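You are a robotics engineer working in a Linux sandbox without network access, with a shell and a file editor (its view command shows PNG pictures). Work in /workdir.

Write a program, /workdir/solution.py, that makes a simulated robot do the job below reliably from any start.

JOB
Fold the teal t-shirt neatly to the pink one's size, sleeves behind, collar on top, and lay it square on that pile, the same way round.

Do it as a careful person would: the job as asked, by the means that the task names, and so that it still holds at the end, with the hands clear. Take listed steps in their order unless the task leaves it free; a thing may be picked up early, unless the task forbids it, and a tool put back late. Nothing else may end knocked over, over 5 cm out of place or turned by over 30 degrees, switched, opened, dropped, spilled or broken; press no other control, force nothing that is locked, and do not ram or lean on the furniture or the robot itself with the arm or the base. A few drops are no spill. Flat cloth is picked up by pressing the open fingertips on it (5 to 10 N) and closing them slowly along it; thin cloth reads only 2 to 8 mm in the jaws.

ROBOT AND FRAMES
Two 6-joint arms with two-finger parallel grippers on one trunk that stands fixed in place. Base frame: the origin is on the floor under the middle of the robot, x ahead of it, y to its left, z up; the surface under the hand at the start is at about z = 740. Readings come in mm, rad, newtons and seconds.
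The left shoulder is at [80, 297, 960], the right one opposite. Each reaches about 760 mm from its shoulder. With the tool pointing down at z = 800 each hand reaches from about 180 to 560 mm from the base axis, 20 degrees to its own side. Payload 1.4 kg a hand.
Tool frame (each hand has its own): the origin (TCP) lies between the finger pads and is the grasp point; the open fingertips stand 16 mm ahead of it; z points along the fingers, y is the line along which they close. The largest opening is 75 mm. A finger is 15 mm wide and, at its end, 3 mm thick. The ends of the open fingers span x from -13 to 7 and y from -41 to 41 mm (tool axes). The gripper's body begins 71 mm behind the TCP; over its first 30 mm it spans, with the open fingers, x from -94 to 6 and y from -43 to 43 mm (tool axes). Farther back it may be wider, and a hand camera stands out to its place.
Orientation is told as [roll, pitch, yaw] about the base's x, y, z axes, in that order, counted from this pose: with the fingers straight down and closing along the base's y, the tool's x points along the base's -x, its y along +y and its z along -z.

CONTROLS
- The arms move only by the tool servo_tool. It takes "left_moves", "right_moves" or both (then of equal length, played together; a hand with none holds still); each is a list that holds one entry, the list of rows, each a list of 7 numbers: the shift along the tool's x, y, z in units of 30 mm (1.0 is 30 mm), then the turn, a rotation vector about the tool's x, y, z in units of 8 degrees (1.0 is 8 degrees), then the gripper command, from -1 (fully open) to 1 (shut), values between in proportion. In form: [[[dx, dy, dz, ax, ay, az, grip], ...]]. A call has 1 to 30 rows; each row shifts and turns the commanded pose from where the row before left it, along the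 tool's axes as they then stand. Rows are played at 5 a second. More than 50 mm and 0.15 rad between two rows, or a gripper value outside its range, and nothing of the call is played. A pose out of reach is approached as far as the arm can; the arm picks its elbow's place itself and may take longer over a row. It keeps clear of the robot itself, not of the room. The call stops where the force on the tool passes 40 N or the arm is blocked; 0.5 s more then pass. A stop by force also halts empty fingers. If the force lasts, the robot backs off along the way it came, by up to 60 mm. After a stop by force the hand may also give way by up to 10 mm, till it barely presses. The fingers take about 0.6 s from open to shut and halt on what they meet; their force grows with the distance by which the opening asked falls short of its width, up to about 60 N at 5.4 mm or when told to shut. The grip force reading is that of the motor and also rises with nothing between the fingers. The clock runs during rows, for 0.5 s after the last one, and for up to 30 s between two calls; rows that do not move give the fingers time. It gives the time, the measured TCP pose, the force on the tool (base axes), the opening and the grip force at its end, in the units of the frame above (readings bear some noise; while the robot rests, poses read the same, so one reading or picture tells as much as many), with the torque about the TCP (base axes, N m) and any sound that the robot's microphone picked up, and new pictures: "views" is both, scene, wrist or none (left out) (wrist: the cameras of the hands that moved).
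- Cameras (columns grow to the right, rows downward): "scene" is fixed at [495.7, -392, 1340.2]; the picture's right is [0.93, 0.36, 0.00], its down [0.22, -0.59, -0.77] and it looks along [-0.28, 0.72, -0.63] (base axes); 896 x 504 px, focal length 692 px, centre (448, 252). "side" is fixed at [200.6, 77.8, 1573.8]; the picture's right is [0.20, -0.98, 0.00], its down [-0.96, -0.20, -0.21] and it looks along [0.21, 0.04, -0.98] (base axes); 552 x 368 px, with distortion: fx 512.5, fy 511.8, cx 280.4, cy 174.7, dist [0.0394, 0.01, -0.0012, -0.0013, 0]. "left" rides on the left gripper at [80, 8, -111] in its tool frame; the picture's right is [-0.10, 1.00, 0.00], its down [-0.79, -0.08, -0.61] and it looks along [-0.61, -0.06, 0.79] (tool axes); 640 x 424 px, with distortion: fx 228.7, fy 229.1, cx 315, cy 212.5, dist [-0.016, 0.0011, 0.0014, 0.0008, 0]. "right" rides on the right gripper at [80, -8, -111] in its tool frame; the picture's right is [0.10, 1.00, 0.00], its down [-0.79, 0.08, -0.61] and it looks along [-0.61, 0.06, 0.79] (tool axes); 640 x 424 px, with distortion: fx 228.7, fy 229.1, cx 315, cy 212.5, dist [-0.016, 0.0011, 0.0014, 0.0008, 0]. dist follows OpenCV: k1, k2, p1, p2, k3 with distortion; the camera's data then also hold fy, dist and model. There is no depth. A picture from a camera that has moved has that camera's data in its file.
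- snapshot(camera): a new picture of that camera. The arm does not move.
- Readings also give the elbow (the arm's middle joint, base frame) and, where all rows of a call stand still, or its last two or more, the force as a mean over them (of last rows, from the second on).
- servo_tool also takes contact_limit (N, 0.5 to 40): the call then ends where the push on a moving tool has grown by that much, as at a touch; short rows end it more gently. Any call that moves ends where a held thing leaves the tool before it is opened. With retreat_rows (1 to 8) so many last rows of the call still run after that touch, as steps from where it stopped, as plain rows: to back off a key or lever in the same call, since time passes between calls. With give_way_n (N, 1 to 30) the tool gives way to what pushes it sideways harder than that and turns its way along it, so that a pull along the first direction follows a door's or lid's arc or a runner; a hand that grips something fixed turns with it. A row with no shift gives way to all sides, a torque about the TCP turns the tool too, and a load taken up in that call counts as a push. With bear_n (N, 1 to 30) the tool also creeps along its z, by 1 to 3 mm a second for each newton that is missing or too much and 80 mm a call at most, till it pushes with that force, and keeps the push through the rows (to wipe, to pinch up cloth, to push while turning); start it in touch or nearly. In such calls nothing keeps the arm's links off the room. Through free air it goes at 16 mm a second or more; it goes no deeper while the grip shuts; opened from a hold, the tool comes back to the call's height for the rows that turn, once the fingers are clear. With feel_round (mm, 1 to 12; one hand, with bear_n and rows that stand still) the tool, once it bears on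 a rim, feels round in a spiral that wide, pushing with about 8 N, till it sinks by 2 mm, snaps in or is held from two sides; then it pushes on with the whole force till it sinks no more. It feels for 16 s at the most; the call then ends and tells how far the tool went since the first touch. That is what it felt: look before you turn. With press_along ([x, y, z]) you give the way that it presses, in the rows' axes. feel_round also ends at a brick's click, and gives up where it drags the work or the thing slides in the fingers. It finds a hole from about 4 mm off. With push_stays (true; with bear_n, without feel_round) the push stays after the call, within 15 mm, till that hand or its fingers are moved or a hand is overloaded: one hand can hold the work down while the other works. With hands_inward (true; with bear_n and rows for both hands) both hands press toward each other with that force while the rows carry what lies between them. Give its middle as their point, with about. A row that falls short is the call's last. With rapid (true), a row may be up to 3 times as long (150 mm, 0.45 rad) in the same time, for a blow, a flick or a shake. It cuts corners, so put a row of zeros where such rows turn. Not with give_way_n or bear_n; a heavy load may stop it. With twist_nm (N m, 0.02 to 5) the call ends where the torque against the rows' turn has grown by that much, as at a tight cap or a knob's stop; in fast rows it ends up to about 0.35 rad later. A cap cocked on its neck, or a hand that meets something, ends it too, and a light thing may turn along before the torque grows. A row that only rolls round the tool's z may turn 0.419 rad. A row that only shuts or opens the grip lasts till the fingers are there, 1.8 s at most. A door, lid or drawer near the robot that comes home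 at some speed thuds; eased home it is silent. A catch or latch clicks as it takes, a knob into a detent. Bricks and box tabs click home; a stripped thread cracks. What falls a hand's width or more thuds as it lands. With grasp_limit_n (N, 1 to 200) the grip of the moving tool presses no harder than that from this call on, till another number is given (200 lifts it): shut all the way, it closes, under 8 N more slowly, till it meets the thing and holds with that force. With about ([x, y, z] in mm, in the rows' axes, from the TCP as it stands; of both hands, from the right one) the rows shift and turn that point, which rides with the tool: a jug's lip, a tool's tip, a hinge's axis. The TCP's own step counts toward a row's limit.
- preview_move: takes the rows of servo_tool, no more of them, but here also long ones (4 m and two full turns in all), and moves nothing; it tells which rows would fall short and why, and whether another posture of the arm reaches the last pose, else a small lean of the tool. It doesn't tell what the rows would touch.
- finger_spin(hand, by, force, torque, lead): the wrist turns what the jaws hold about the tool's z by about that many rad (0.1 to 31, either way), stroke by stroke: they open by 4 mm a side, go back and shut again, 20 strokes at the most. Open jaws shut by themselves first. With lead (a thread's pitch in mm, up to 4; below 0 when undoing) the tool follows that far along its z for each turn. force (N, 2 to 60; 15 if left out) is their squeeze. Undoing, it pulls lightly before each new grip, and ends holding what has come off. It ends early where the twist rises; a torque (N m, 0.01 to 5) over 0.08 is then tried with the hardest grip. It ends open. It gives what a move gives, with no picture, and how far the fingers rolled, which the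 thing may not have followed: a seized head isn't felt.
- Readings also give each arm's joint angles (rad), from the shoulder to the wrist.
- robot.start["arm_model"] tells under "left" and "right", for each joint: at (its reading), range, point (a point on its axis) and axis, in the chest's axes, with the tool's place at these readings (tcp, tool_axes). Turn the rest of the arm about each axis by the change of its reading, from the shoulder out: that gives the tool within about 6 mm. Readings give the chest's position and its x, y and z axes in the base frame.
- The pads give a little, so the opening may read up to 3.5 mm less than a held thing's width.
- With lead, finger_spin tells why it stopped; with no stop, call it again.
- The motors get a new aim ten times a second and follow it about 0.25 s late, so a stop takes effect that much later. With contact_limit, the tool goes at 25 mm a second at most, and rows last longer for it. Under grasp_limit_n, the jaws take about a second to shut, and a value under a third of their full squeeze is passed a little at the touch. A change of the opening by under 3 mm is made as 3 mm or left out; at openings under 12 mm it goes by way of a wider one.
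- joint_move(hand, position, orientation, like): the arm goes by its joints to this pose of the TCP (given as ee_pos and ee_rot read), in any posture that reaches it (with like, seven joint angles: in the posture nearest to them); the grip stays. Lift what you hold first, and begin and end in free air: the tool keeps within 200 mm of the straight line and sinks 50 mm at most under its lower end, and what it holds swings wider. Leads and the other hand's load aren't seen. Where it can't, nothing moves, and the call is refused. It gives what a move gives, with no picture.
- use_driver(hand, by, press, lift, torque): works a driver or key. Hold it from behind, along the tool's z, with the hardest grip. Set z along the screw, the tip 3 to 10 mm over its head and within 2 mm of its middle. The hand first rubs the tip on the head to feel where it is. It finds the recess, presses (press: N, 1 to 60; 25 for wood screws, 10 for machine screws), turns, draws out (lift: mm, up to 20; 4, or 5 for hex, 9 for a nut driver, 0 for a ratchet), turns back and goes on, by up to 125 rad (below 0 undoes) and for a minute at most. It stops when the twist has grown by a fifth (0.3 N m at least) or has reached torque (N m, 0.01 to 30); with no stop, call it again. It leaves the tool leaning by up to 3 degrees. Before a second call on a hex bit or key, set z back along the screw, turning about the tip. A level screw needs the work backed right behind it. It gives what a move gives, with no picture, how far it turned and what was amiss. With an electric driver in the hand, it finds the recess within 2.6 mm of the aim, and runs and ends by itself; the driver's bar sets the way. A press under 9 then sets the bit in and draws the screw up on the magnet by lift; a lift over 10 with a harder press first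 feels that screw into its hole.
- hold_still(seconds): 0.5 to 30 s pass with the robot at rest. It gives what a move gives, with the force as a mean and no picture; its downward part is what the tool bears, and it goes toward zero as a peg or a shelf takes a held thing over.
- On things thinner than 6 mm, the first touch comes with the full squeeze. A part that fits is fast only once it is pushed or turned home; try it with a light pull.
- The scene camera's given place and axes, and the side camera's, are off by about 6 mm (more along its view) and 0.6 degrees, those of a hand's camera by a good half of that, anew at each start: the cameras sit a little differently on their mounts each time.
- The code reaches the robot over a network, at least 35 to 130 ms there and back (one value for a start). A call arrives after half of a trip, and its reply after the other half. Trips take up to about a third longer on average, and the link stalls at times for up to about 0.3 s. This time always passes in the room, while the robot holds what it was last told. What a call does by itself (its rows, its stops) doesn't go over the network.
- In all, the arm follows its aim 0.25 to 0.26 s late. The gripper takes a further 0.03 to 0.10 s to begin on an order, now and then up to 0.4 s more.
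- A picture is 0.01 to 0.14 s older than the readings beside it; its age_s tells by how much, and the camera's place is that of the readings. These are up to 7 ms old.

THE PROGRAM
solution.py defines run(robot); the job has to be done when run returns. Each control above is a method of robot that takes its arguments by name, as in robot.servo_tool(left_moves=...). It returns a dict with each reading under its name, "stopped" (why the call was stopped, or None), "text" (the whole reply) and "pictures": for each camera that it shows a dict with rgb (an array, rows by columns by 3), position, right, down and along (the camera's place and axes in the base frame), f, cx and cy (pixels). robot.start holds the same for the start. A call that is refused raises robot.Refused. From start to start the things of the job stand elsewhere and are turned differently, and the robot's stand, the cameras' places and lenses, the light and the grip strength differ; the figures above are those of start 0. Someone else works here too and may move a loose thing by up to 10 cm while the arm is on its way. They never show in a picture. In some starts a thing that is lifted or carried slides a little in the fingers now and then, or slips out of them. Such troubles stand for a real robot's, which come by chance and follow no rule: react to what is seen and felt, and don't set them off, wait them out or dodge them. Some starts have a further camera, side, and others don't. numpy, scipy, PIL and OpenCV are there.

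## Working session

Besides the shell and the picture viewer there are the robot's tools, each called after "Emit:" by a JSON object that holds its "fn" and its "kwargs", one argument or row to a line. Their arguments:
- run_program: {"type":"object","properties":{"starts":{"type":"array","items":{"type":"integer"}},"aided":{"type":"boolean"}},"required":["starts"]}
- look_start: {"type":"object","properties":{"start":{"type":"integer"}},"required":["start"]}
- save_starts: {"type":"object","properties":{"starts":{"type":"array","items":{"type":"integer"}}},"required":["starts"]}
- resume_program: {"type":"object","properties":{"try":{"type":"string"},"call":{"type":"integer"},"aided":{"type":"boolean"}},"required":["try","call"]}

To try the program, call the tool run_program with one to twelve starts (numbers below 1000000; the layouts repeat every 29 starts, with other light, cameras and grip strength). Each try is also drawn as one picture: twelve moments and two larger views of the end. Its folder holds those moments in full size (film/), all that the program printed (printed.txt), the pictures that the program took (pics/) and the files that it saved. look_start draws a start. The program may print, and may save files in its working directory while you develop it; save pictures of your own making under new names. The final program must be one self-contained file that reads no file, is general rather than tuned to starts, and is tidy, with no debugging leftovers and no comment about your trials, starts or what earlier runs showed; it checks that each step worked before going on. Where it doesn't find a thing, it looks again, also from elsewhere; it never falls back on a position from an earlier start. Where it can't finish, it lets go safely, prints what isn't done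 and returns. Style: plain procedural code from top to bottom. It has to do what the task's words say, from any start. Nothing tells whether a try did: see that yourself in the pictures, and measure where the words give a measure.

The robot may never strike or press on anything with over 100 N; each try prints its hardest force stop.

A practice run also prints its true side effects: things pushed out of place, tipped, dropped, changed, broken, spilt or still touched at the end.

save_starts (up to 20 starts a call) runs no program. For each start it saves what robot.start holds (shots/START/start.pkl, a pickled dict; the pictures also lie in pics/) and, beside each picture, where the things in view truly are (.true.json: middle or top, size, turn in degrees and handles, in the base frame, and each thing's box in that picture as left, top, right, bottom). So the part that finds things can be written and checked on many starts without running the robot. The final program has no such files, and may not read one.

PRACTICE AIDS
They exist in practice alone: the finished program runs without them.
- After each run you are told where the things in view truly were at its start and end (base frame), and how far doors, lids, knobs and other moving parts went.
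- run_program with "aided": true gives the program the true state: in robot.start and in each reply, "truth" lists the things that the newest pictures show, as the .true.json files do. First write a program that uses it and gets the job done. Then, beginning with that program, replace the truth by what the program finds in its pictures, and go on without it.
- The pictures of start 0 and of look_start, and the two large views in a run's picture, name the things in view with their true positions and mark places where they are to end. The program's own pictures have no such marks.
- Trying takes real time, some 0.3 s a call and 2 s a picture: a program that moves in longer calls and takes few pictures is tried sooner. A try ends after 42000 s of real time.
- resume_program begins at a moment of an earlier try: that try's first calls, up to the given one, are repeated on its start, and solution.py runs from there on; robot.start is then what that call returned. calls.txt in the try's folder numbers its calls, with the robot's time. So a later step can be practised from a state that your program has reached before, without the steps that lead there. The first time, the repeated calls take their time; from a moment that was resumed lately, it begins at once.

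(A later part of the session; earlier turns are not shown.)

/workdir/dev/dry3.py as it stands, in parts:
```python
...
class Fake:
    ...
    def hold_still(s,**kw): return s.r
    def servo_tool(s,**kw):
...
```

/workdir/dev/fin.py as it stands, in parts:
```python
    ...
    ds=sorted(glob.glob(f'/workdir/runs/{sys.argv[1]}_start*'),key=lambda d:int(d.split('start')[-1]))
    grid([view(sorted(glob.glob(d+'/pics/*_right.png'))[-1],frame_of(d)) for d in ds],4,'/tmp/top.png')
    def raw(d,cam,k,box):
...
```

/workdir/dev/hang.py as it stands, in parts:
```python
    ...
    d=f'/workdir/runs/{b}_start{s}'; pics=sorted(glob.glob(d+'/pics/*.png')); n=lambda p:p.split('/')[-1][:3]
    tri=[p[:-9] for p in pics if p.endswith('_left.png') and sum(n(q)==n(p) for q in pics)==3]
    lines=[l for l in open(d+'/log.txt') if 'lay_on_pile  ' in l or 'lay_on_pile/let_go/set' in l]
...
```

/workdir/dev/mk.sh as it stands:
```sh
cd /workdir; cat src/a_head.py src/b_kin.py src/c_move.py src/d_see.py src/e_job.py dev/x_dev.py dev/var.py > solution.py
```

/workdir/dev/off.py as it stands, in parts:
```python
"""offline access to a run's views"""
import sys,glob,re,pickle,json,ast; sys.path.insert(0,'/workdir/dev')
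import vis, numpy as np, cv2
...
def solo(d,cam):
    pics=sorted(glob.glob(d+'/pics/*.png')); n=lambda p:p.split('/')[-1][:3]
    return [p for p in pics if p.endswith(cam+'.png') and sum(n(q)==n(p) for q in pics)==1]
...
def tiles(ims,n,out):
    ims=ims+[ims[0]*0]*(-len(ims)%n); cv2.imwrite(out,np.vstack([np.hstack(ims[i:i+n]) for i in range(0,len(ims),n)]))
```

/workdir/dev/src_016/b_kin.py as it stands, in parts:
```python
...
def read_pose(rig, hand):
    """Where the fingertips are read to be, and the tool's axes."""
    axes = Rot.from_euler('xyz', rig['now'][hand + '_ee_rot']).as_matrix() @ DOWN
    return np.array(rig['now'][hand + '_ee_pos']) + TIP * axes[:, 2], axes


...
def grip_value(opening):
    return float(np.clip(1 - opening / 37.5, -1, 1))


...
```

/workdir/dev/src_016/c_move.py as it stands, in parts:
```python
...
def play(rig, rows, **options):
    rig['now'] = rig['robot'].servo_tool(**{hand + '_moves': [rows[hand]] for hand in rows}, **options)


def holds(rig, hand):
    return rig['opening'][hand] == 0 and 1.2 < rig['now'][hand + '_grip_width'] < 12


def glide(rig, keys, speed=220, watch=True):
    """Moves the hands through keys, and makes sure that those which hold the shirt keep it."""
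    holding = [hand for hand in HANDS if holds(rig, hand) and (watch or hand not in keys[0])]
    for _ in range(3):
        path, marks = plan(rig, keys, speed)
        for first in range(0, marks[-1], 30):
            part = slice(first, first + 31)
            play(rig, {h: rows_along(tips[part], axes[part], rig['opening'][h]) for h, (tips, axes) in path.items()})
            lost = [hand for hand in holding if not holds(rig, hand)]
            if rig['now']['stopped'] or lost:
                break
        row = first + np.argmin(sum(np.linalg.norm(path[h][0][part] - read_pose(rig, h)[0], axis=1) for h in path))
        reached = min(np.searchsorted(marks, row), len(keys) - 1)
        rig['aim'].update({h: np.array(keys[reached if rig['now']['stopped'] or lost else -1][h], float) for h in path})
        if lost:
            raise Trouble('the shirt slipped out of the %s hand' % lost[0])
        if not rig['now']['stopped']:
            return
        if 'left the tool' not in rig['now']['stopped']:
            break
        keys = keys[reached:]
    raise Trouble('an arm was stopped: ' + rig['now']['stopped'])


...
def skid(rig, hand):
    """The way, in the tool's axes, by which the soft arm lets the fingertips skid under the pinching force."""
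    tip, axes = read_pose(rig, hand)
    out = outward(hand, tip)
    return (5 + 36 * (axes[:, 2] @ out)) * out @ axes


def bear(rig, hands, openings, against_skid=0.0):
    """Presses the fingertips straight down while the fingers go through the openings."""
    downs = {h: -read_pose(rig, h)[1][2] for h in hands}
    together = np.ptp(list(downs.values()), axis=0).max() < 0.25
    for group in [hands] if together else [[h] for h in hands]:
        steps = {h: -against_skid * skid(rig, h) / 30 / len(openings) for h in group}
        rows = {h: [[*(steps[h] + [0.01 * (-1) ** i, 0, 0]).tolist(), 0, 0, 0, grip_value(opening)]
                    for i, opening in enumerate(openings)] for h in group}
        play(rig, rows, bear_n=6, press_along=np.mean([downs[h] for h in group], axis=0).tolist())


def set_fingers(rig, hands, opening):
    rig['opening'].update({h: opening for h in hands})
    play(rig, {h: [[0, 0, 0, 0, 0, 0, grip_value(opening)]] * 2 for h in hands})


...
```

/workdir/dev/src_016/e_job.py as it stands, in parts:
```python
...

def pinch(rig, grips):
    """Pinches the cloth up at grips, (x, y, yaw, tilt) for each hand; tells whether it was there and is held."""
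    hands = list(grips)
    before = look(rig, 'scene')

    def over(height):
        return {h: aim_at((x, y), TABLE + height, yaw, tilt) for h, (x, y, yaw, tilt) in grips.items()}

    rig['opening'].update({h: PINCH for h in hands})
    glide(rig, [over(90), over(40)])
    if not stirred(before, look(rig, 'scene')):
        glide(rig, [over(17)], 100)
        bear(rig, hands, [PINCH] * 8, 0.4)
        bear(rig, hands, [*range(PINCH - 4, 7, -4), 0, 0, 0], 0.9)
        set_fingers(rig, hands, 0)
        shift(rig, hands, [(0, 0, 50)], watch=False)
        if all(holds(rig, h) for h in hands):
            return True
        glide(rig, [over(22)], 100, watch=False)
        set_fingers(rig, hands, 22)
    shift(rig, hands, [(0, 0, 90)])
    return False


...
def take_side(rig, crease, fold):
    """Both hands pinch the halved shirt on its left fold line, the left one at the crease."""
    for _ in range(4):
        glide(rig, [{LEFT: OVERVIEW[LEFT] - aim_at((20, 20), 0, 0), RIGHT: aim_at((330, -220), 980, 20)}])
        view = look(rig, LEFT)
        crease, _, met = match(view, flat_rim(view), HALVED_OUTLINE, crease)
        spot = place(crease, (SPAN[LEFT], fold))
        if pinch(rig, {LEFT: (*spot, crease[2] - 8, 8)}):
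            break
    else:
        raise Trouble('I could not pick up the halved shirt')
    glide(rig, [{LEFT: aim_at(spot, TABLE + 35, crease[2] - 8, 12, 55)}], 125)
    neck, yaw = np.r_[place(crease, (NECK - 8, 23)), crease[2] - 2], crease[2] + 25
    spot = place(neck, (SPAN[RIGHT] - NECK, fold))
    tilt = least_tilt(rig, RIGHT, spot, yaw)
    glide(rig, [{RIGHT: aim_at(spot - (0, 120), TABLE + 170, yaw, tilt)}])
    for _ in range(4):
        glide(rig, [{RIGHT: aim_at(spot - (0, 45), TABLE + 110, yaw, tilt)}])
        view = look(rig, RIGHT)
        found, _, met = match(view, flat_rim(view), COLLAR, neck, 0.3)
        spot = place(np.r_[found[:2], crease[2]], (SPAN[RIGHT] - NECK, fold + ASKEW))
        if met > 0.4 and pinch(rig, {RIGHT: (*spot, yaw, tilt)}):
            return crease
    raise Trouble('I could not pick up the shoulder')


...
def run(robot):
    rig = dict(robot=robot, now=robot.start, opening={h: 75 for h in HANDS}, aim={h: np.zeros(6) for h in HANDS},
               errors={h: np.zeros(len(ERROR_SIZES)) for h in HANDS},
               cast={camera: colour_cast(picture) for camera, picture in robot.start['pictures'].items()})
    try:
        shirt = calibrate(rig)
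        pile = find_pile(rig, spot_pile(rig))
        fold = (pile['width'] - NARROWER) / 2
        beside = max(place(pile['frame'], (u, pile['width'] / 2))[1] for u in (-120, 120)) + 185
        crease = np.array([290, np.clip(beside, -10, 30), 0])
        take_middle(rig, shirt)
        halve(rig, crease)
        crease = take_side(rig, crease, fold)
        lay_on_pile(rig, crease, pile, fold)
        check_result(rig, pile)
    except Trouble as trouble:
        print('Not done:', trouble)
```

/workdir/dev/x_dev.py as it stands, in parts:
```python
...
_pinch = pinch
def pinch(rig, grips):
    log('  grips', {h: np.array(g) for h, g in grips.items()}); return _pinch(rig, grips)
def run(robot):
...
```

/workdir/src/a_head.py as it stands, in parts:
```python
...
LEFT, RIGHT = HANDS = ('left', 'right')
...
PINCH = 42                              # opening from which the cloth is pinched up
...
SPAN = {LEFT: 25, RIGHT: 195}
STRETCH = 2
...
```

View /tmp/a.png

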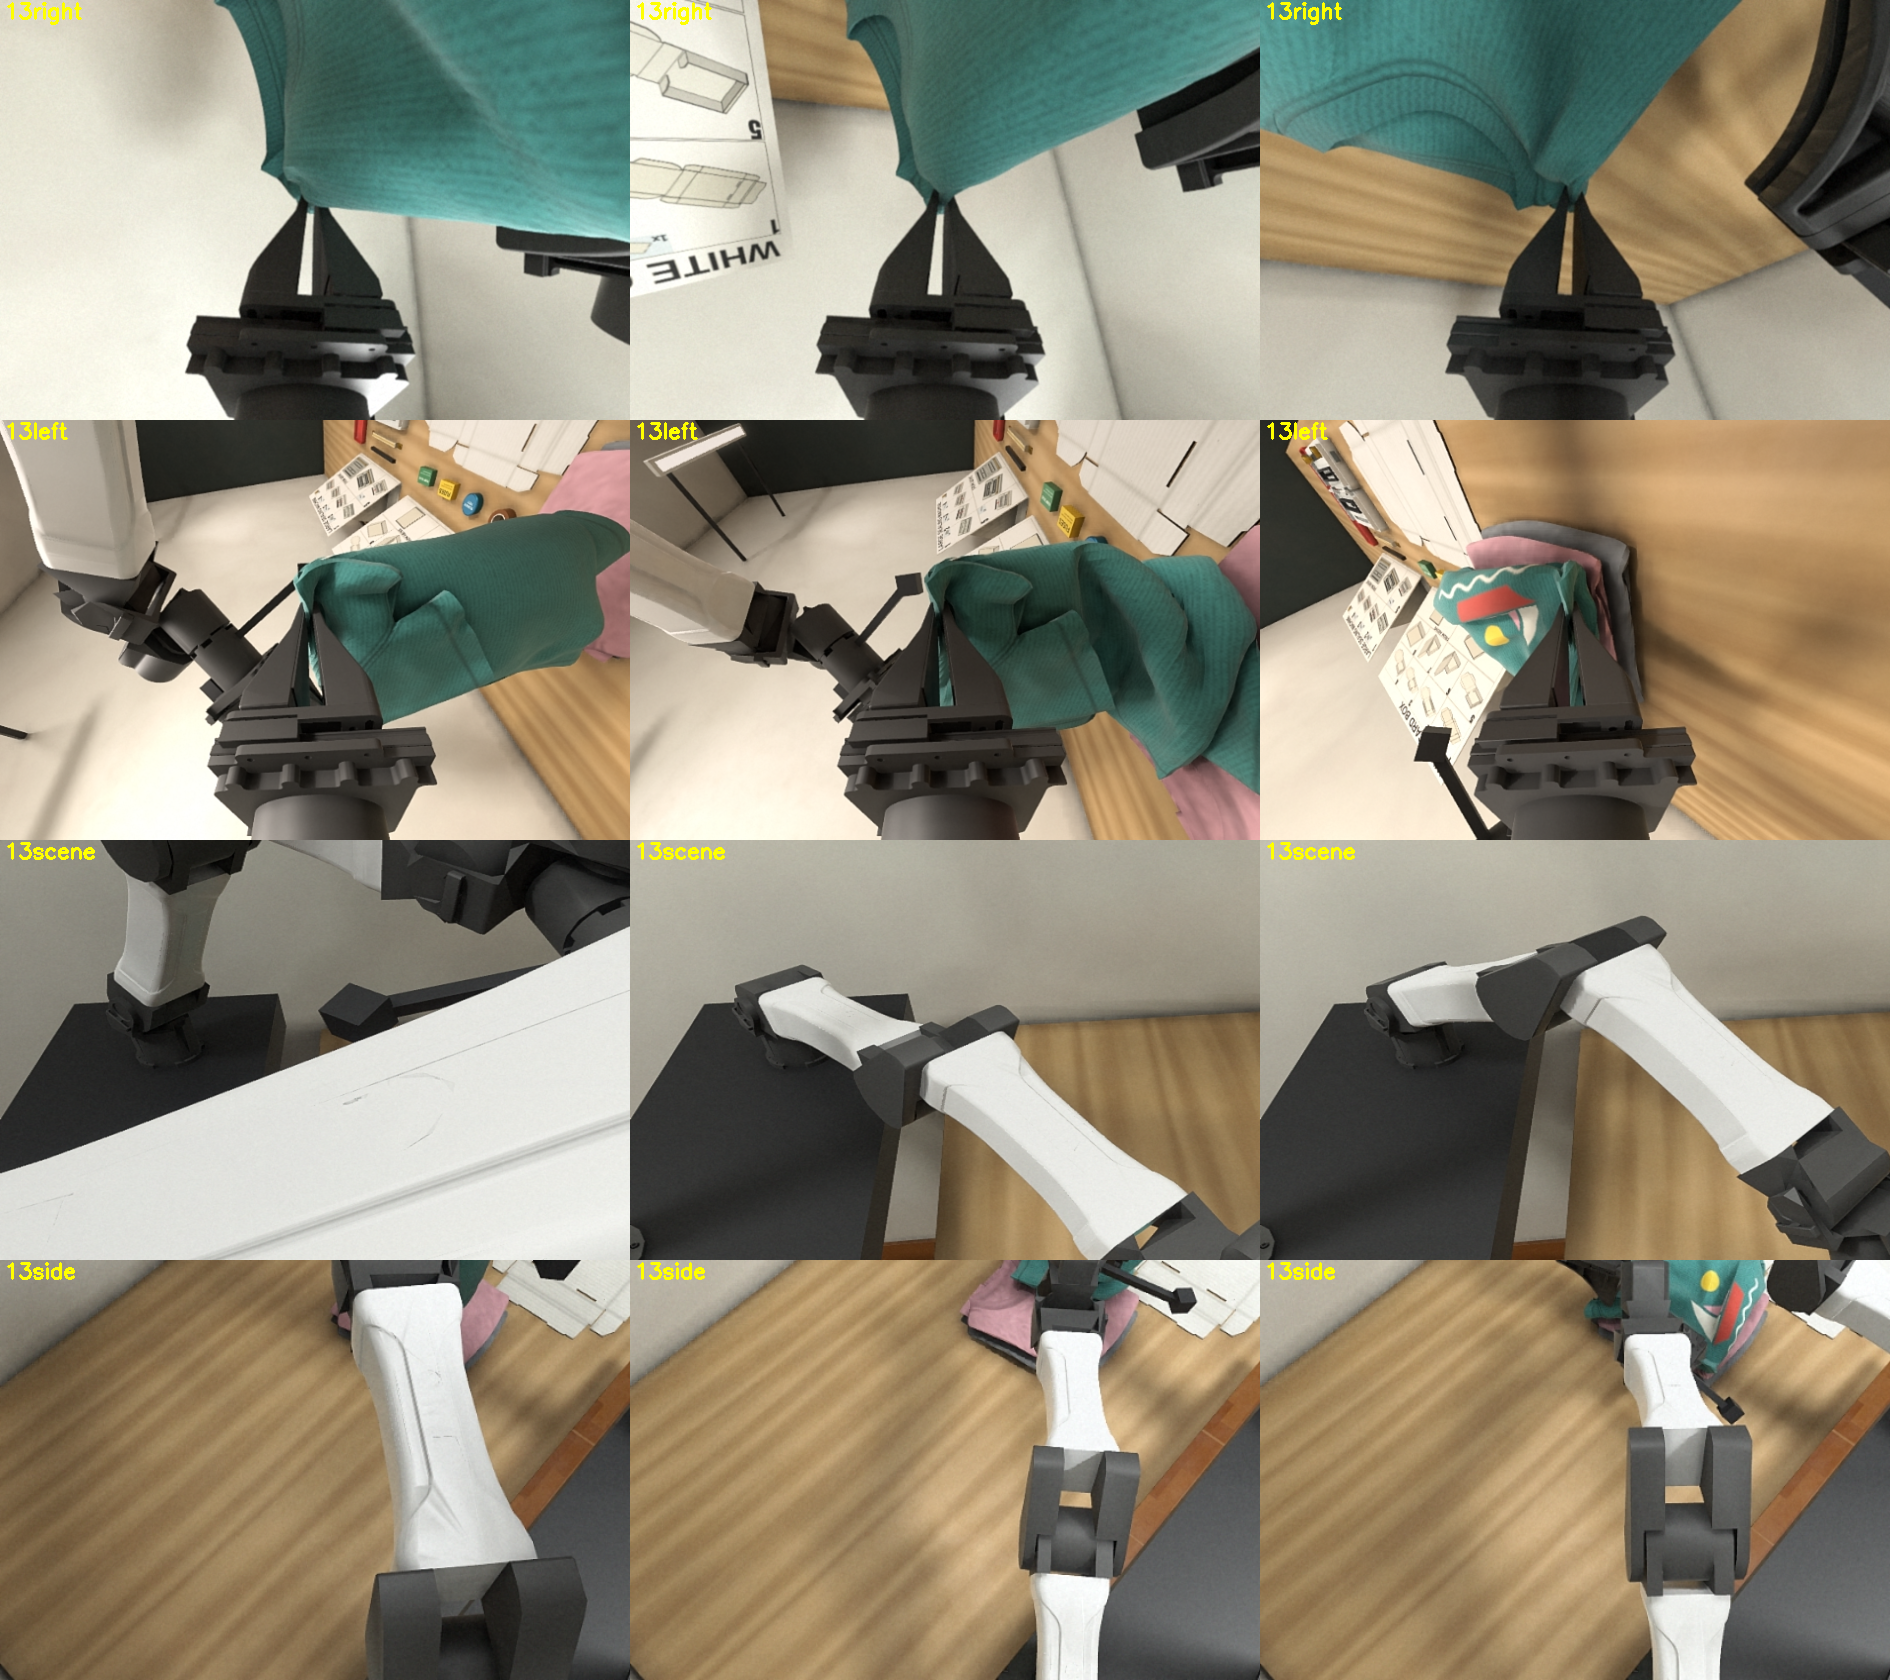

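```bash
cd /workdir; grep -E "take_side|TRUE|grips" runs/016_start2/log.txt | cut -c1-175 | tail -32; for d in runs/016_start*; do grep "take_side/pinch/set" $d/log.txt | awk '{printf "%s %s | ", $4, $(NF-1)}'; echo $d; done; cat > /tmp/t.py <<'E'
import sys; sys.path.insert(0,'/workdir/dev')
from off import *
ims=[]
for s in sys.argv[2].split(','):
    d=f'/workdir/runs/{sys.argv[1]}_start{s}'; pics=sorted(glob.glob(d+'/pics/*.png')); n=lambda p:p.split('/')[-1][:3]
    tri=[p[:-9] for p in pics if p.endswith('_left.png') and sum(n(q)==n(p) for q in pics)==3]
    for p in (solo(d,'left')[-2],solo(d,'right')[-3],tri[-4]+'_right.png',tri[-3]+'_left.png'):
        im=cv2.resize(cv2.imread(p),(480,318),interpolation=cv2.INTER_AREA); cv2.putText(im,s,(4,18),0,0.7,(0,255,255),2); ims.append(im)
tiles(ims,4,'/tmp/a.png')
E
python3 /tmp/t.py 016 2,1,12,21
```

```text
  grips {'left': array([470.8, 293.4, -83.8,   0. ]), 'right': array([457.7, -13.9,  67.3,   0. ])}
   TRUE [[525, 159, 793], [559, -174, 799], [533, -193, 873], [562, 169, 865]] [568.0, 0.0, 817.0] 1048.0 wall 1038
   TRUE [[513, 164, 742], [508, -178, 742], [400, -204, 741], [464, 181, 742]] [517.0, -5.0, 746.0] 785.0 wall 1151
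   TRUE [[514, 166, 742], [506, -176, 742], [397, -204, 741], [465, 183, 742]] [517.0, -1.0, 746.0] 783.0 wall 1220
 50 take_side                  t=86.2 l [ 283.7  130.3 1000.5] [ -1.  -3. -12.] F [-2.  2. -3.] w 22.1 0.0 
 50 take_side                  t=86.2 r [ 330.2 -218.5  981.9] [ 3. -0. 19.] F [-2. -1. -2.] w 22.4 0.3 
    match take_side frame [285.  -15.5  -0.8] moved [-5.  -5.5 -0.8] lean [-0.  -0.   0.2] met 0.54 571
  grips {'left': array([311.5,  88.9,  -8.8,   8. ])}
 53 take_side/pinch            t=88.5 l [316.5  87.3 784.2] [ -2. -11.  -8.] F [0. 0. 2.] w 42.1 0.0 
 55 take_side/pinch            t=89.8 l [309.9  89.4 755.6] [ -2. -10.  -8.] F [-0.  1.  2.] w 42.1 0.0 
 56 take_side/pinch/bear       t=92.0 l [308.2  89.9 742.1] [ -2. -11.  -8.] F [-1.  0.  8.] w 42.1 0.8 
 57 take_side/pinch/bear       t=95.4 l [308.2  88.2 742.2] [ -3. -13.  -8.] F [ 2. -1.  7.] w 6.2 29.6 
 58 take_side/pinch/set_fingers t=96.4 l [308.6  88.8 742.2] [ -3. -13.  -8.] F [ 1. -2. 10.] w 6.2 29.9 
   TRUE [[511, 170, 742], [496, -172, 742], [383, -203, 741], [457, 188, 745]] [516.0, 3.0, 746.0] 779.0 wall 1462
 59 take_side/pinch/shift      t=97.6 l [297.8 100.4 776.6] [ 0. -8. -9.] F [ 1. -1. -4.] w 6.2 29.1 
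 60 take_side                  t=100.0 l [313.3  87.8 777.5] [-56. -10.   1.] F [-1. -0.  1.] w 5.1 49.8 
 61 take_side                  t=102.0 r [475.8 -12.6 909.2] [  3. -22.  23.] F [4. 3. 1.] w 22.4 0.0 
 62 take_side                  t=103.4 r [481.9  68.3 848.8] [  2. -23.  23.] F [-5. -5. -0.] w 22.4 0.2 
    match take_side frame [504.9  16.1  -1. ] moved [-3.4 11.7  1.8] lean [-0. -0.  0.] met 0.92 450
  grips {'right': array([470.4, 121.4,  24.2,  23. ])}
 65 take_side/pinch            t=105.1 r [467.9 120.4 781.3] [  4. -25.  22.] F [4. 4. 1.] w 42.4 0.1 
 67 take_side/pinch            t=106.4 r [471.2 121.1 756.9] [  3. -23.  23.] F [-5. -6.  0.] w 42.4 0.0 
 68 take_side/pinch/bear       t=108.6 r [470.7 120.8 749.7] [  3. -25.  23.] F [2. 4. 5.] w 42.4 0.0 
 69 take_side/pinch/bear       t=111.3 r [472.3 117.3 748.3] [  4. -28.  22.] F [2. 1. 7.] w 2.4 20.7 
 70 take_side/pinch/set_fingers t=112.3 r [472.4 117.4 748.1] [  4. -28.  22.] F [2. 1. 7.] w 2.4 20.9 
   TRUE [[483, 196, 742], [493, -149, 742], [378, -202, 741], [426, 208, 744]] [502.0, 28.0, 746.0] 791.0 wall 1853
 71 take_side/pinch/shift      t=113.9 r [456.8 103.6 767.4] [  2. -21.  23.] F [ 1.  1. -0.] w 2.4 20.2 
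   TRUE [[271, -252, 975], [323, -266, 848], [326, -296, 827], [385, -221, 1063]] [441.0, -238.0, 1085.0] 1184.0 wall 2042
   TRUE [[277, -410, 792], [314, -296, 797], [327, -292, 783], [404, -387, 867]] [459.0, -400.0, 890.0] 989.0 wall 2136
   TRUE [[278, -404, 795], [314, -296, 787], [326, -292, 782], [397, -319, 790]] [449.0, -329.0, 783.0] 827.0 wall 2266
   TRUE [[278, -405, 794], [314, -296, 787], [326, -292, 782], [396, -320, 787]] [448.0, -332.0, 783.0] 825.0 wall 2551
   TRUE [[278, -405, 794], [314, -296, 787], [326, -292, 782], [396, -320, 787]] [448.0, -332.0, 783.0] 825.0 wall 2552
l 6.0 | r 5.5 | runs/016_start1
l 6.3 | r 5.1 | runs/016_start11
l 4.2 | r 5.1 | runs/016_start12
l 6.3 | r 5.1 | runs/016_start13
runs/016_start17
l 6.2 | r 2.4 | runs/016_start2
l 5.2 | r 5.2 | runs/016_start21
runs/016_start22
l 5.5 | r 5.2 | runs/016_start27
l 4.8 | r 4.8 | runs/016_start4
l 6.2 | r 7.9 | runs/016_start7
l 5.8 | r 5.2 | runs/016_start8
```

View /tmp/a.png

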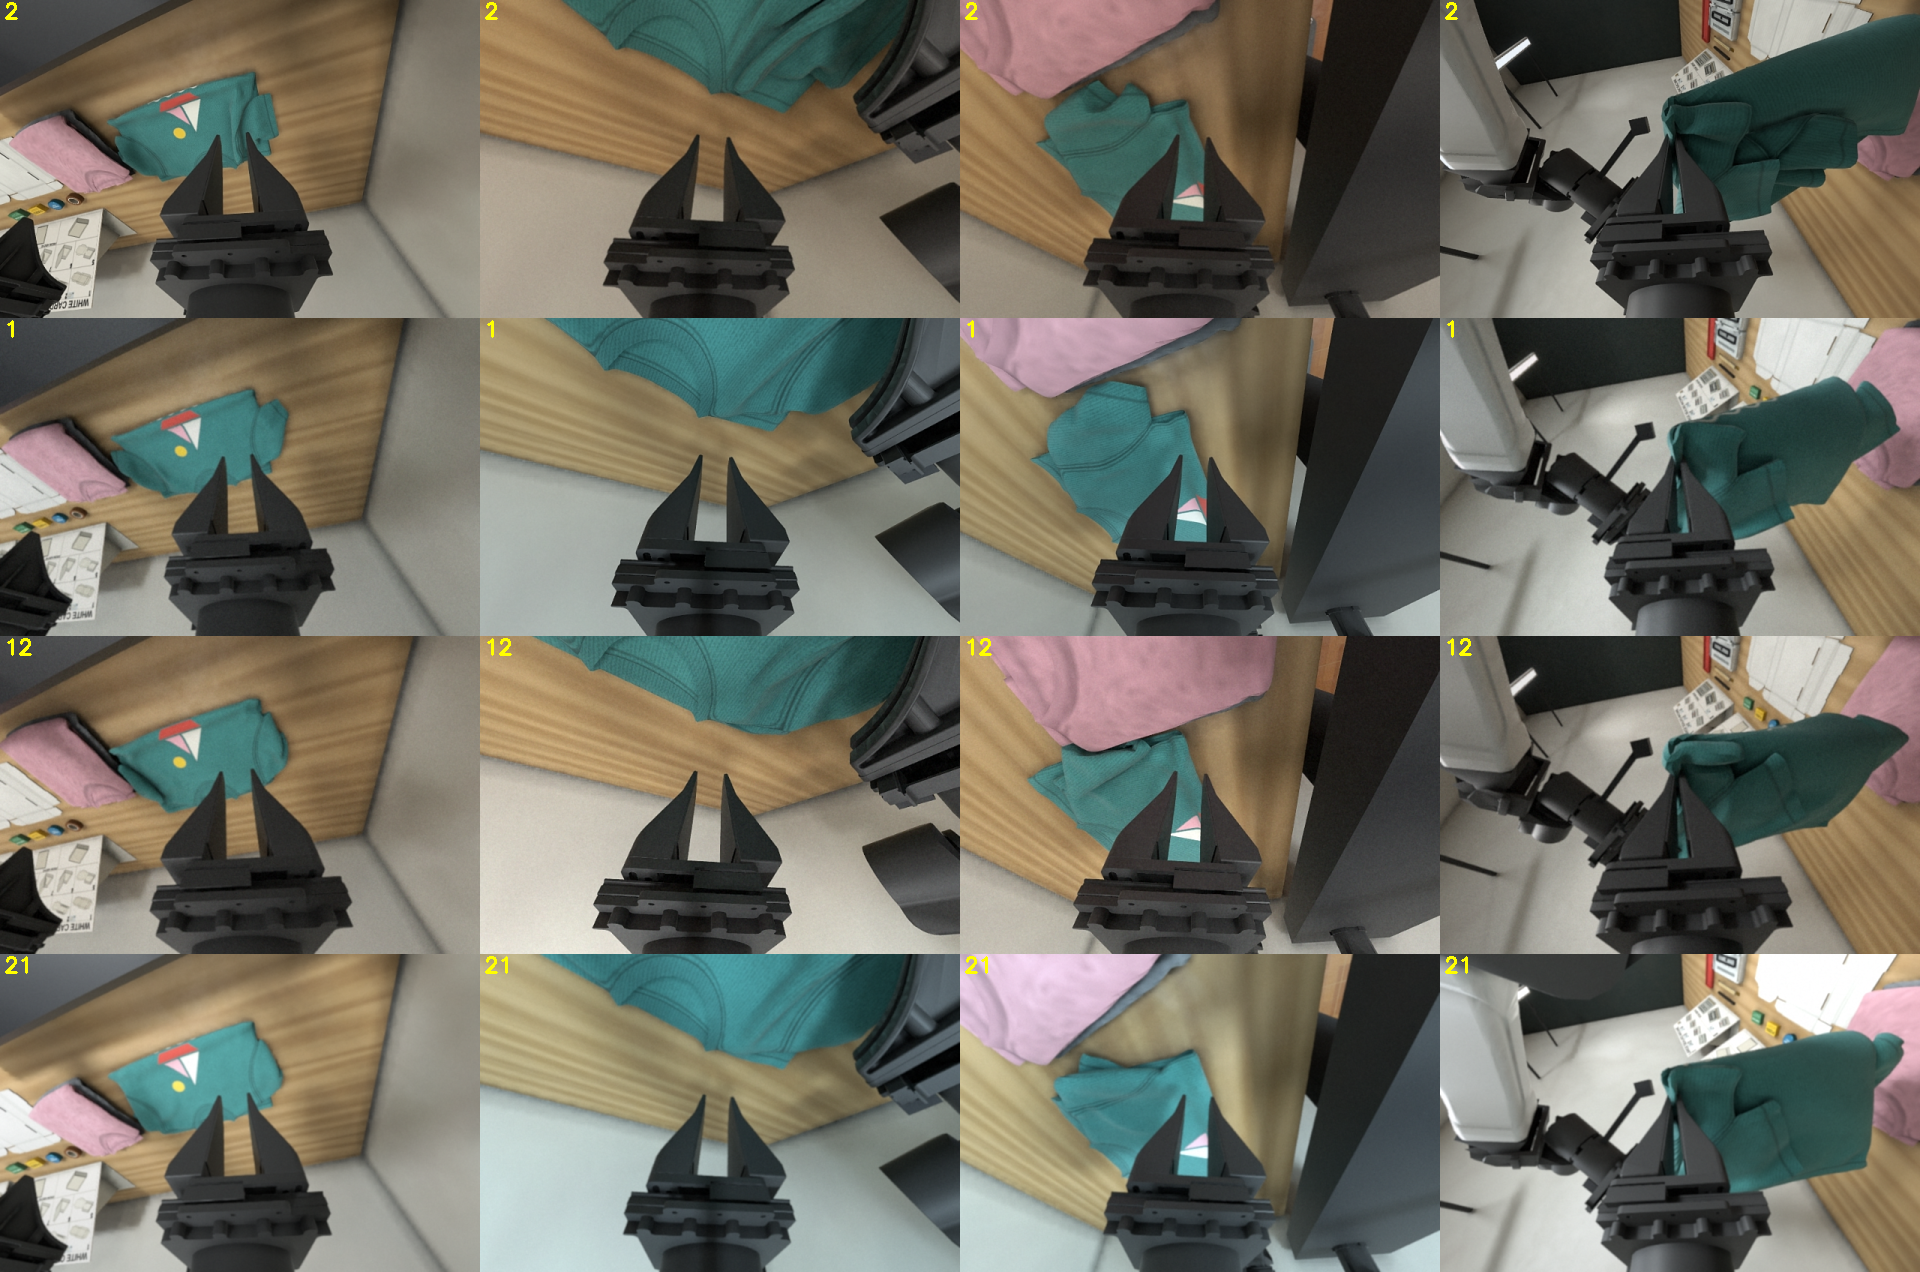

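```bash
cd /workdir; python3 - <<'E'
s=open('src/c_move.py').read()
s=s.replace("""    rig['now'] = rig['robot'].servo_tool(**{hand + '_moves': [rows[hand]] for hand in rows}, **options)
""","""    try:
        rig['now'] = rig['robot'].servo_tool(**{hand + '_moves': [rows[hand]] for hand in rows}, **options)
    except rig['robot'].Refused as refusal:
        rig['now'] = dict(rig['robot'].hold_still(seconds=0.5), stopped='refused: %s' % refusal)
""")
a=s.index('def bear'); b=s.index('def set_fingers')
s=s[:a]+'''def bear(rig, hand, openings, against_skid):
    """Presses the fingertips straight down while the fingers go through the openings."""
    step = -against_skid * skid(rig, hand) / 30 / len(openings)
    rows = [[*(step + [0.01 * (-1) ** i, 0, 0]).tolist(), 0, 0, 0, grip_value(opening)] for i, opening in enumerate(openings)]
    play(rig, {hand: rows}, bear_n=6, press_along=(-read_pose(rig, hand)[1][2]).tolist())


'''+s[b:]
s=s.replace("if 'left the tool' not in rig['now']['stopped']:","if not any(word in rig['now']['stopped'] for word in ('left the tool', 'refused')):")
open('src/c_move.py','w').write(s)
s=open('src/e_job.py').read()
s=s.replace("""        bear(rig, hands, [PINCH] * 8, 0.4)
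        bear(rig, hands, [*range(PINCH - 4, 7, -4), 0, 0, 0], 0.9)
""","""        for hand in hands:
            bear(rig, hand, [PINCH] * 8, 0.4)
        for hand in hands:
            bear(rig, hand, [*range(PINCH - 4, 7, -4), 0, 0, 0], 0.9)
""")
s=s.replace("def pinch(rig, grips):","def pinch(rig, grips, least=1.2):").replace("if all(holds(rig, h) for h in hands):","if all(holds(rig, h) and rig['now'][h + '_grip_width'] > least for h in hands):")
s=s.replace("pinch(rig, {LEFT: (*spot, crease[2] - 8, 8)})","pinch(rig, {LEFT: (*spot, crease[2] - 8, 4)}, 3.5)").replace("pinch(rig, {RIGHT: (*spot, yaw, tilt)})","pinch(rig, {RIGHT: (*spot, yaw, tilt)}, 3.5)")
s=s.replace("crease = np.array([290,","crease = np.array([298,")
open('src/e_job.py','w').write(s)
s=open('dev/x_dev.py').read()
s=s.replace("def pinch(rig, grips):","def pinch(rig, grips, *a):").replace("_pinch(rig, grips)","_pinch(rig, grips, *a)")
open('dev/x_dev.py','w').write(s)
E
sed -i 's/^SPAN = .*/SPAN = {LEFT: 8, RIGHT: 195}/' src/a_head.py
cat > dev/var.py <<'E'
VAR = {13: dict(), 21: dict(), 27: dict(), 1: dict(), 17: dict(), 22: dict(), 4: dict(STRETCH=10), 7: dict(STRETCH=10),
       8: dict(SPAN=dict(left=14, right=195)), 11: dict(SPAN=dict(left=2, right=195)), 12: dict(SPAN=dict(left=8, right=207)), 2: dict(SPAN=dict(left=8, right=183))}
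E
bash dev/mk.sh; for s in 12 1 22; do cd /tmp/dry/$s; python3 /workdir/dev/dry3.py $s v | grep -E "take_side|lay_on|time" | cut -c1-150; done
```

```text
12 take_side                    rows 11 gap 119@0 margin {'l': 0.04, 'r': 0.1} body {'l': 71, 'r': 73} wall 311 lean {'l': 1, 'r': 0} 
12 take_side/pinch              rows 7 gap 196@3 margin {'l': 0.11} body {'l': 46} wall 307 lean {'l': 4} 
12 take_side/pinch              rows 3 gap 218@0 margin {'l': 0.93} body {'l': 34} wall 243 lean {'l': 4} 
12 take_side/pinch/bear         rows 8 gap 226@0 margin {'l': 0.93} body {'l': 30} wall 237 lean {'l': 4} 
12 take_side/pinch/bear         rows 11 gap 232@0 margin {'l': 0.89} body {'l': 24} wall 232 lean {'l': 4} 
12 take_side/pinch/set_fingers  rows 2 gap 237@0 margin {'l': 0.89} body {'l': 24} wall 232 lean {'l': 4} 
12 take_side/pinch/shift        rows 3 gap 216@2 margin {'l': 0.88} body {'l': 26} wall 254 lean {'l': 4} 
12 take_side/pinch              rows 3 gap 217@0 margin {'l': 0.9} body {'l': 36} wall 250 lean {'l': 4} 
12 take_side/pinch/set_fingers  rows 2 gap 223@0 margin {'l': 0.96} body {'l': 36} wall 238 lean {'l': 4} 
12 take_side/pinch/shift        rows 5 gap 193@4 margin {'l': 0.64} body {'l': 42} wall 272 lean {'l': 4} 
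12 take_side                    rows 5 gap 193@0 margin {'l': 0.04, 'r': 0.1} body {'l': 93, 'r': 99} wall 311 lean {'l': 1, 'r': 0} 
12 take_side/pinch              rows 7 gap 196@3 margin {'l': 0.11} body {'l': 46} wall 307 lean {'l': 4} 
12 take_side/pinch              rows 3 gap 218@0 margin {'l': 0.93} body {'l': 34} wall 243 lean {'l': 4} 
12 take_side/pinch/bear         rows 8 gap 226@0 margin {'l': 0.93} body {'l': 30} wall 237 lean {'l': 4} 
12 take_side/pinch/bear         rows 11 gap 232@0 margin {'l': 0.89} body {'l': 24} wall 232 lean {'l': 4} 
12 take_side/pinch/set_fingers  rows 2 gap 237@0 margin {'l': 0.89} body {'l': 24} wall 232 lean {'l': 4} 
12 take_side/pinch/shift        rows 3 gap 216@2 margin {'l': 0.88} body {'l': 26} wall 254 lean {'l': 4} 
12 take_side/pinch              rows 3 gap 217@0 margin {'l': 0.9} body {'l': 36} wall 250 lean {'l': 4} 
12 take_side/pinch/set_fingers  rows 2 gap 223@0 margin {'l': 0.96} body {'l': 36} wall 238 lean {'l': 4} 
12 take_side/pinch/shift        rows 5 gap 193@4 margin {'l': 0.64} body {'l': 42} wall 272 lean {'l': 4} 
12 take_side                    rows 5 gap 193@0 margin {'l': 0.04, 'r': 0.1} body {'l': 93, 'r': 99} wall 311 lean {'l': 1, 'r': 0} 
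12 take_side/pinch              rows 7 gap 196@3 margin {'l': 0.11} body {'l': 46} wall 307 lean {'l': 4} 
12 take_side/pinch              rows 3 gap 218@0 margin {'l': 0.93} body {'l': 34} wall 243 lean {'l': 4} 
12 take_side/pinch/bear         rows 8 gap 226@0 margin {'l': 0.93} body {'l': 30} wall 237 lean {'l': 4} 
12 take_side/pinch/bear         rows 11 gap 232@0 margin {'l': 0.89} body {'l': 24} wall 232 lean {'l': 4} 
12 take_side/pinch/set_fingers  rows 2 gap 237@0 margin {'l': 0.89} body {'l': 24} wall 232 lean {'l': 4} 
12 take_side/pinch/shift        rows 3 gap 216@2 margin {'l': 0.88} body {'l': 26} wall 254 lean {'l': 4} 
12 take_side/pinch              rows 3 gap 217@0 margin {'l': 0.9} body {'l': 36} wall 250 lean {'l': 4} 
12 take_side/pinch/set_fingers  rows 2 gap 223@0 margin {'l': 0.96} body {'l': 36} wall 238 lean {'l': 4} 
12 take_side/pinch/shift        rows 5 gap 193@4 margin {'l': 0.64} body {'l': 42} wall 272 lean {'l': 4} 
12 take_side                    rows 5 gap 193@0 margin {'l': 0.04, 'r': 0.1} body {'l': 93, 'r': 99} wall 311 lean {'l': 1, 'r': 0} 
12 take_side/pinch              rows 7 gap 196@3 margin {'l': 0.11} body {'l': 46} wall 307 lean {'l': 4} 
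12 take_side/pinch              rows 3 gap 218@0 margin {'l': 0.93} body {'l': 34} wall 243 lean {'l': 4} 
12 take_side/pinch/bear         rows 8 gap 226@0 margin {'l': 0.93} body {'l': 30} wall 237 lean {'l': 4} 
12 take_side/pinch/bear         rows 11 gap 232@0 margin {'l': 0.89} body {'l': 24} wall 232 lean {'l': 4} 
12 take_side/pinch/set_fingers  rows 2 gap 237@0 margin {'l': 0.89} body {'l': 24} wall 232 lean {'l': 4} 
12 take_side/pinch/shift        rows 3 gap 216@2 margin {'l': 0.88} body {'l': 26} wall 254 lean {'l': 4} 
12 take_side/pinch              rows 3 gap 217@0 margin {'l': 0.9} body {'l': 36} wall 250 lean {'l': 4} 
12 take_side/pinch/set_fingers  rows 2 gap 223@0 margin {'l': 0.96} body {'l': 36} wall 238 lean {'l': 4} 
12 take_side/pinch/shift        rows 5 gap 193@4 margin {'l': 0.64} body {'l': 42} wall 272 lean {'l': 4} 
12 time 141
1 take_side                    rows 10 gap 119@0 margin {'l': 0.03, 'r': 0.1} body {'l': 71, 'r': 74} wall 309 lean {'l': 1, 'r': 0} 
1 take_side/pinch              rows 7 gap 184@4 margin {'l': 0.09} body {'l': 47} wall 306 lean {'l': 4} 
1 take_side/pinch              rows 3 gap 205@0 margin {'l': 0.91} body {'l': 34} wall 236 lean {'l': 4} 
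1 take_side/pinch/bear         rows 8 gap 214@0 margin {'l': 0.96} body {'l': 30} wall 229 lean {'l': 4} 
1 take_side/pinch/bear         rows 11 gap 221@0 margin {'l': 0.93} body {'l': 25} wall 225 lean {'l': 4} 
1 take_side/pinch/set_fingers  rows 2 gap 226@0 margin {'l': 0.93} body {'l': 25} wall 225 lean {'l': 4} 
1 take_side/pinch/shift        rows 3 gap 204@2 margin {'l': 0.87} body {'l': 26} wall 247 lean {'l': 4} 
1 take_side/pinch              rows 3 gap 205@0 margin {'l': 0.89} body {'l': 36} wall 243 lean {'l': 4} 
1 take_side/pinch/set_fingers  rows 2 gap 211@0 margin {'l': 0.95} body {'l': 36} wall 230 lean {'l': 4} 
1 take_side/pinch/shift        rows 5 gap 180@4 margin {'l': 0.63} body {'l': 42} wall 265 lean {'l': 4} 
1 take_side                    rows 5 gap 182@0 margin {'l': 0.04, 'r': 0.1} body {'l': 93, 'r': 99} wall 311 lean {'l': 1, 'r': 0} 
1 take_side/pinch              rows 7 gap 185@4 margin {'l': 0.11} body {'l': 47} wall 307 lean {'l': 4} 
1 take_side/pinch              rows 3 gap 206@0 margin {'l': 0.91} body {'l': 34} wall 236 lean {'l': 4} 
1 take_side/pinch/bear         rows 8 gap 214@0 margin {'l': 0.96} body {'l': 30} wall 229 lean {'l': 4} 
1 take_side/pinch/bear         rows 11 gap 221@0 margin {'l': 0.93} body {'l': 24} wall 225 lean {'l': 4} 
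1 take_side/pinch/set_fingers  rows 2 gap 226@0 margin {'l': 0.93} body {'l': 24} wall 225 lean {'l': 4} 
1 take_side/pinch/shift        rows 3 gap 204@2 margin {'l': 0.87} body {'l': 26} wall 247 lean {'l': 4} 
1 take_side/pinch              rows 3 gap 205@0 margin {'l': 0.89} body {'l': 36} wall 243 lean {'l': 4} 
1 take_side/pinch/set_fingers  rows 2 gap 211@0 margin {'l': 0.95} body {'l': 36} wall 231 lean {'l': 4} 
1 take_side/pinch/shift        rows 5 gap 180@4 margin {'l': 0.63} body {'l': 42} wall 265 lean {'l': 4} 
1 take_side                    rows 5 gap 182@0 margin {'l': 0.04, 'r': 0.1} body {'l': 93, 'r': 99} wall 311 lean {'l': 1, 'r': 0} 
1 take_side/pinch              rows 7 gap 185@4 margin {'l': 0.11} body {'l': 47} wall 307 lean {'l': 4} 
1 take_side/pinch              rows 3 gap 206@0 margin {'l': 0.91} body {'l': 34} wall 236 lean {'l': 4} 
1 take_side/pinch/bear         rows 8 gap 214@0 margin {'l': 0.96} body {'l': 30} wall 229 lean {'l': 4} 
1 take_side/pinch/bear         rows 11 gap 221@0 margin {'l': 0.93} body {'l': 24} wall 225 lean {'l': 4} 
1 take_side/pinch/set_fingers  rows 2 gap 226@0 margin {'l': 0.93} body {'l': 24} wall 225 lean {'l': 4} 
1 take_side/pinch/shift        rows 3 gap 204@2 margin {'l': 0.87} body {'l': 26} wall 247 lean {'l': 4} 
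1 take_side/pinch              rows 3 gap 205@0 margin {'l': 0.89} body {'l': 36} wall 243 lean {'l': 4} 
1 take_side/pinch/set_fingers  rows 2 gap 211@0 margin {'l': 0.95} body {'l': 36} wall 231 lean {'l': 4} 
1 take_side/pinch/shift        rows 5 gap 180@4 margin {'l': 0.63} body {'l': 42} wall 265 lean {'l': 4} 
1 take_side                    rows 5 gap 182@0 margin {'l': 0.04, 'r': 0.1} body {'l': 93, 'r': 99} wall 311 lean {'l': 1, 'r': 0} 
1 take_side/pinch              rows 7 gap 185@4 margin {'l': 0.11} body {'l': 47} wall 307 lean {'l': 4} 
1 take_side/pinch              rows 3 gap 206@0 margin {'l': 0.91} body {'l': 34} wall 236 lean {'l': 4} 
1 take_side/pinch/bear         rows 8 gap 214@0 margin {'l': 0.96} body {'l': 30} wall 229 lean {'l': 4} 
1 take_side/pinch/bear         rows 11 gap 221@0 margin {'l': 0.93} body {'l': 24} wall 225 lean {'l': 4} 
1 take_side/pinch/set_fingers  rows 2 gap 226@0 margin {'l': 0.93} body {'l': 24} wall 225 lean {'l': 4} 
1 take_side/pinch/shift        rows 3 gap 204@2 margin {'l': 0.87} body {'l': 26} wall 247 lean {'l': 4} 
1 take_side/pinch              rows 3 gap 205@0 margin {'l': 0.89} body {'l': 36} wall 243 lean {'l': 4} 
1 take_side/pinch/set_fingers  rows 2 gap 211@0 margin {'l': 0.95} body {'l': 36} wall 231 lean {'l': 4} 
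1 take_side/pinch/shift        rows 5 gap 180@4 margin {'l': 0.63} body {'l': 42} wall 265 lean {'l': 4} 
1 time 140
22 take_side                    rows 11 gap 119@0 margin {'l': 0.04, 'r': 0.1} body {'l': 71, 'r': 73} wall 311 lean {'l': 1, 'r': 0} 
22 take_side/pinch              rows 7 gap 185@4 margin {'l': 0.1} body {'l': 47} wall 307 lean {'l': 4} 
22 take_side/pinch              rows 3 gap 206@0 margin {'l': 0.91} body {'l': 34} wall 236 lean {'l': 4} 
22 take_side/pinch/bear         rows 8 gap 214@0 margin {'l': 0.96} body {'l': 30} wall 230 lean {'l': 4} 
22 take_side/pinch/bear         rows 11 gap 221@0 margin {'l': 0.93} body {'l': 24} wall 225 lean {'l': 4} 
22 take_side/pinch/set_fingers  rows 2 gap 226@0 margin {'l': 0.93} body {'l': 24} wall 225 lean {'l': 4} 
22 take_side/pinch/shift        rows 4 gap 204@3 margin {'l': 0.87} body {'l': 25} wall 247 lean {'l': 4} 
22 take_side/pinch              rows 3 gap 205@0 margin {'l': 0.89} body {'l': 36} wall 243 lean {'l': 4} 
22 take_side/pinch/set_fingers  rows 2 gap 211@0 margin {'l': 0.95} body {'l': 36} wall 231 lean {'l': 4} 
22 take_side/pinch/shift        rows 5 gap 181@4 margin {'l': 0.63} body {'l': 42} wall 265 lean {'l': 4} 
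22 take_side                    rows 5 gap 182@0 margin {'l': 0.04, 'r': 0.1} body {'l': 93, 'r': 99} wall 311 lean {'l': 1, 'r': 0} 
22 take_side/pinch              rows 7 gap 185@4 margin {'l': 0.1} body {'l': 47} wall 307 lean {'l': 4} 
22 take_side/pinch              rows 3 gap 206@0 margin {'l': 0.91} body {'l': 34} wall 236 lean {'l': 4} 
22 take_side/pinch/bear         rows 8 gap 214@0 margin {'l': 0.96} body {'l': 30} wall 230 lean {'l': 4} 
22 take_side/pinch/bear         rows 11 gap 221@0 margin {'l': 0.93} body {'l': 24} wall 225 lean {'l': 4} 
22 take_side/pinch/set_fingers  rows 2 gap 226@0 margin {'l': 0.93} body {'l': 24} wall 225 lean {'l': 4} 
22 take_side/pinch/shift        rows 4 gap 204@3 margin {'l': 0.87} body {'l': 25} wall 247 lean {'l': 4} 
22 take_side/pinch              rows 3 gap 205@0 margin {'l': 0.89} body {'l': 36} wall 243 lean {'l': 4} 
22 take_side/pinch/set_fingers  rows 2 gap 211@0 margin {'l': 0.95} body {'l': 36} wall 231 lean {'l': 4} 
22 take_side/pinch/shift        rows 5 gap 181@4 margin {'l': 0.63} body {'l': 42} wall 265 lean {'l': 4} 
22 take_side                    rows 5 gap 182@0 margin {'l': 0.04, 'r': 0.1} body {'l': 93, 'r': 99} wall 311 lean {'l': 1, 'r': 0} 
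22 take_side/pinch              rows 7 gap 185@4 margin {'l': 0.1} body {'l': 47} wall 307 lean {'l': 4} 
22 take_side/pinch              rows 3 gap 206@0 margin {'l': 0.91} body {'l': 34} wall 236 lean {'l': 4} 
22 take_side/pinch/bear         rows 8 gap 214@0 margin {'l': 0.96} body {'l': 30} wall 230 lean {'l': 4} 
22 take_side/pinch/bear         rows 11 gap 221@0 margin {'l': 0.93} body {'l': 24} wall 225 lean {'l': 4} 
22 take_side/pinch/set_fingers  rows 2 gap 226@0 margin {'l': 0.93} body {'l': 24} wall 225 lean {'l': 4} 
22 take_side/pinch/shift        rows 4 gap 204@3 margin {'l': 0.87} body {'l': 25} wall 247 lean {'l': 4} 
22 take_side/pinch              rows 3 gap 205@0 margin {'l': 0.89} body {'l': 36} wall 243 lean {'l': 4} 
22 take_side/pinch/set_fingers  rows 2 gap 211@0 margin {'l': 0.95} body {'l': 36} wall 231 lean {'l': 4} 
22 take_side/pinch/shift        rows 5 gap 181@4 margin {'l': 0.63} body {'l': 42} wall 265 lean {'l': 4} 
22 take_side                    rows 5 gap 182@0 margin {'l': 0.04, 'r': 0.1} body {'l': 93, 'r': 99} wall 311 lean {'l': 1, 'r': 0} 
22 take_side/pinch              rows 7 gap 185@4 margin {'l': 0.1} body {'l': 47} wall 307 lean {'l': 4} 
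22 take_side/pinch              rows 3 gap 206@0 margin {'l': 0.91} body {'l': 34} wall 236 lean {'l': 4} 
22 take_side/pinch/bear         rows 8 gap 214@0 margin {'l': 0.96} body {'l': 30} wall 230 lean {'l': 4} 
22 take_side/pinch/bear         rows 11 gap 221@0 margin {'l': 0.93} body {'l': 24} wall 225 lean {'l': 4} 
22 take_side/pinch/set_fingers  rows 2 gap 226@0 margin {'l': 0.93} body {'l': 24} wall 225 lean {'l': 4} 
22 take_side/pinch/shift        rows 4 gap 204@3 margin {'l': 0.87} body {'l': 25} wall 247 lean {'l': 4} 
22 take_side/pinch              rows 3 gap 205@0 margin {'l': 0.89} body {'l': 36} wall 243 lean {'l': 4} 
22 take_side/pinch/set_fingers  rows 2 gap 211@0 margin {'l': 0.95} body {'l': 36} wall 231 lean {'l': 4} 
22 take_side/pinch/shift        rows 5 gap 181@4 margin {'l': 0.63} body {'l': 42} wall 265 lean {'l': 4} 
22 time 141
```

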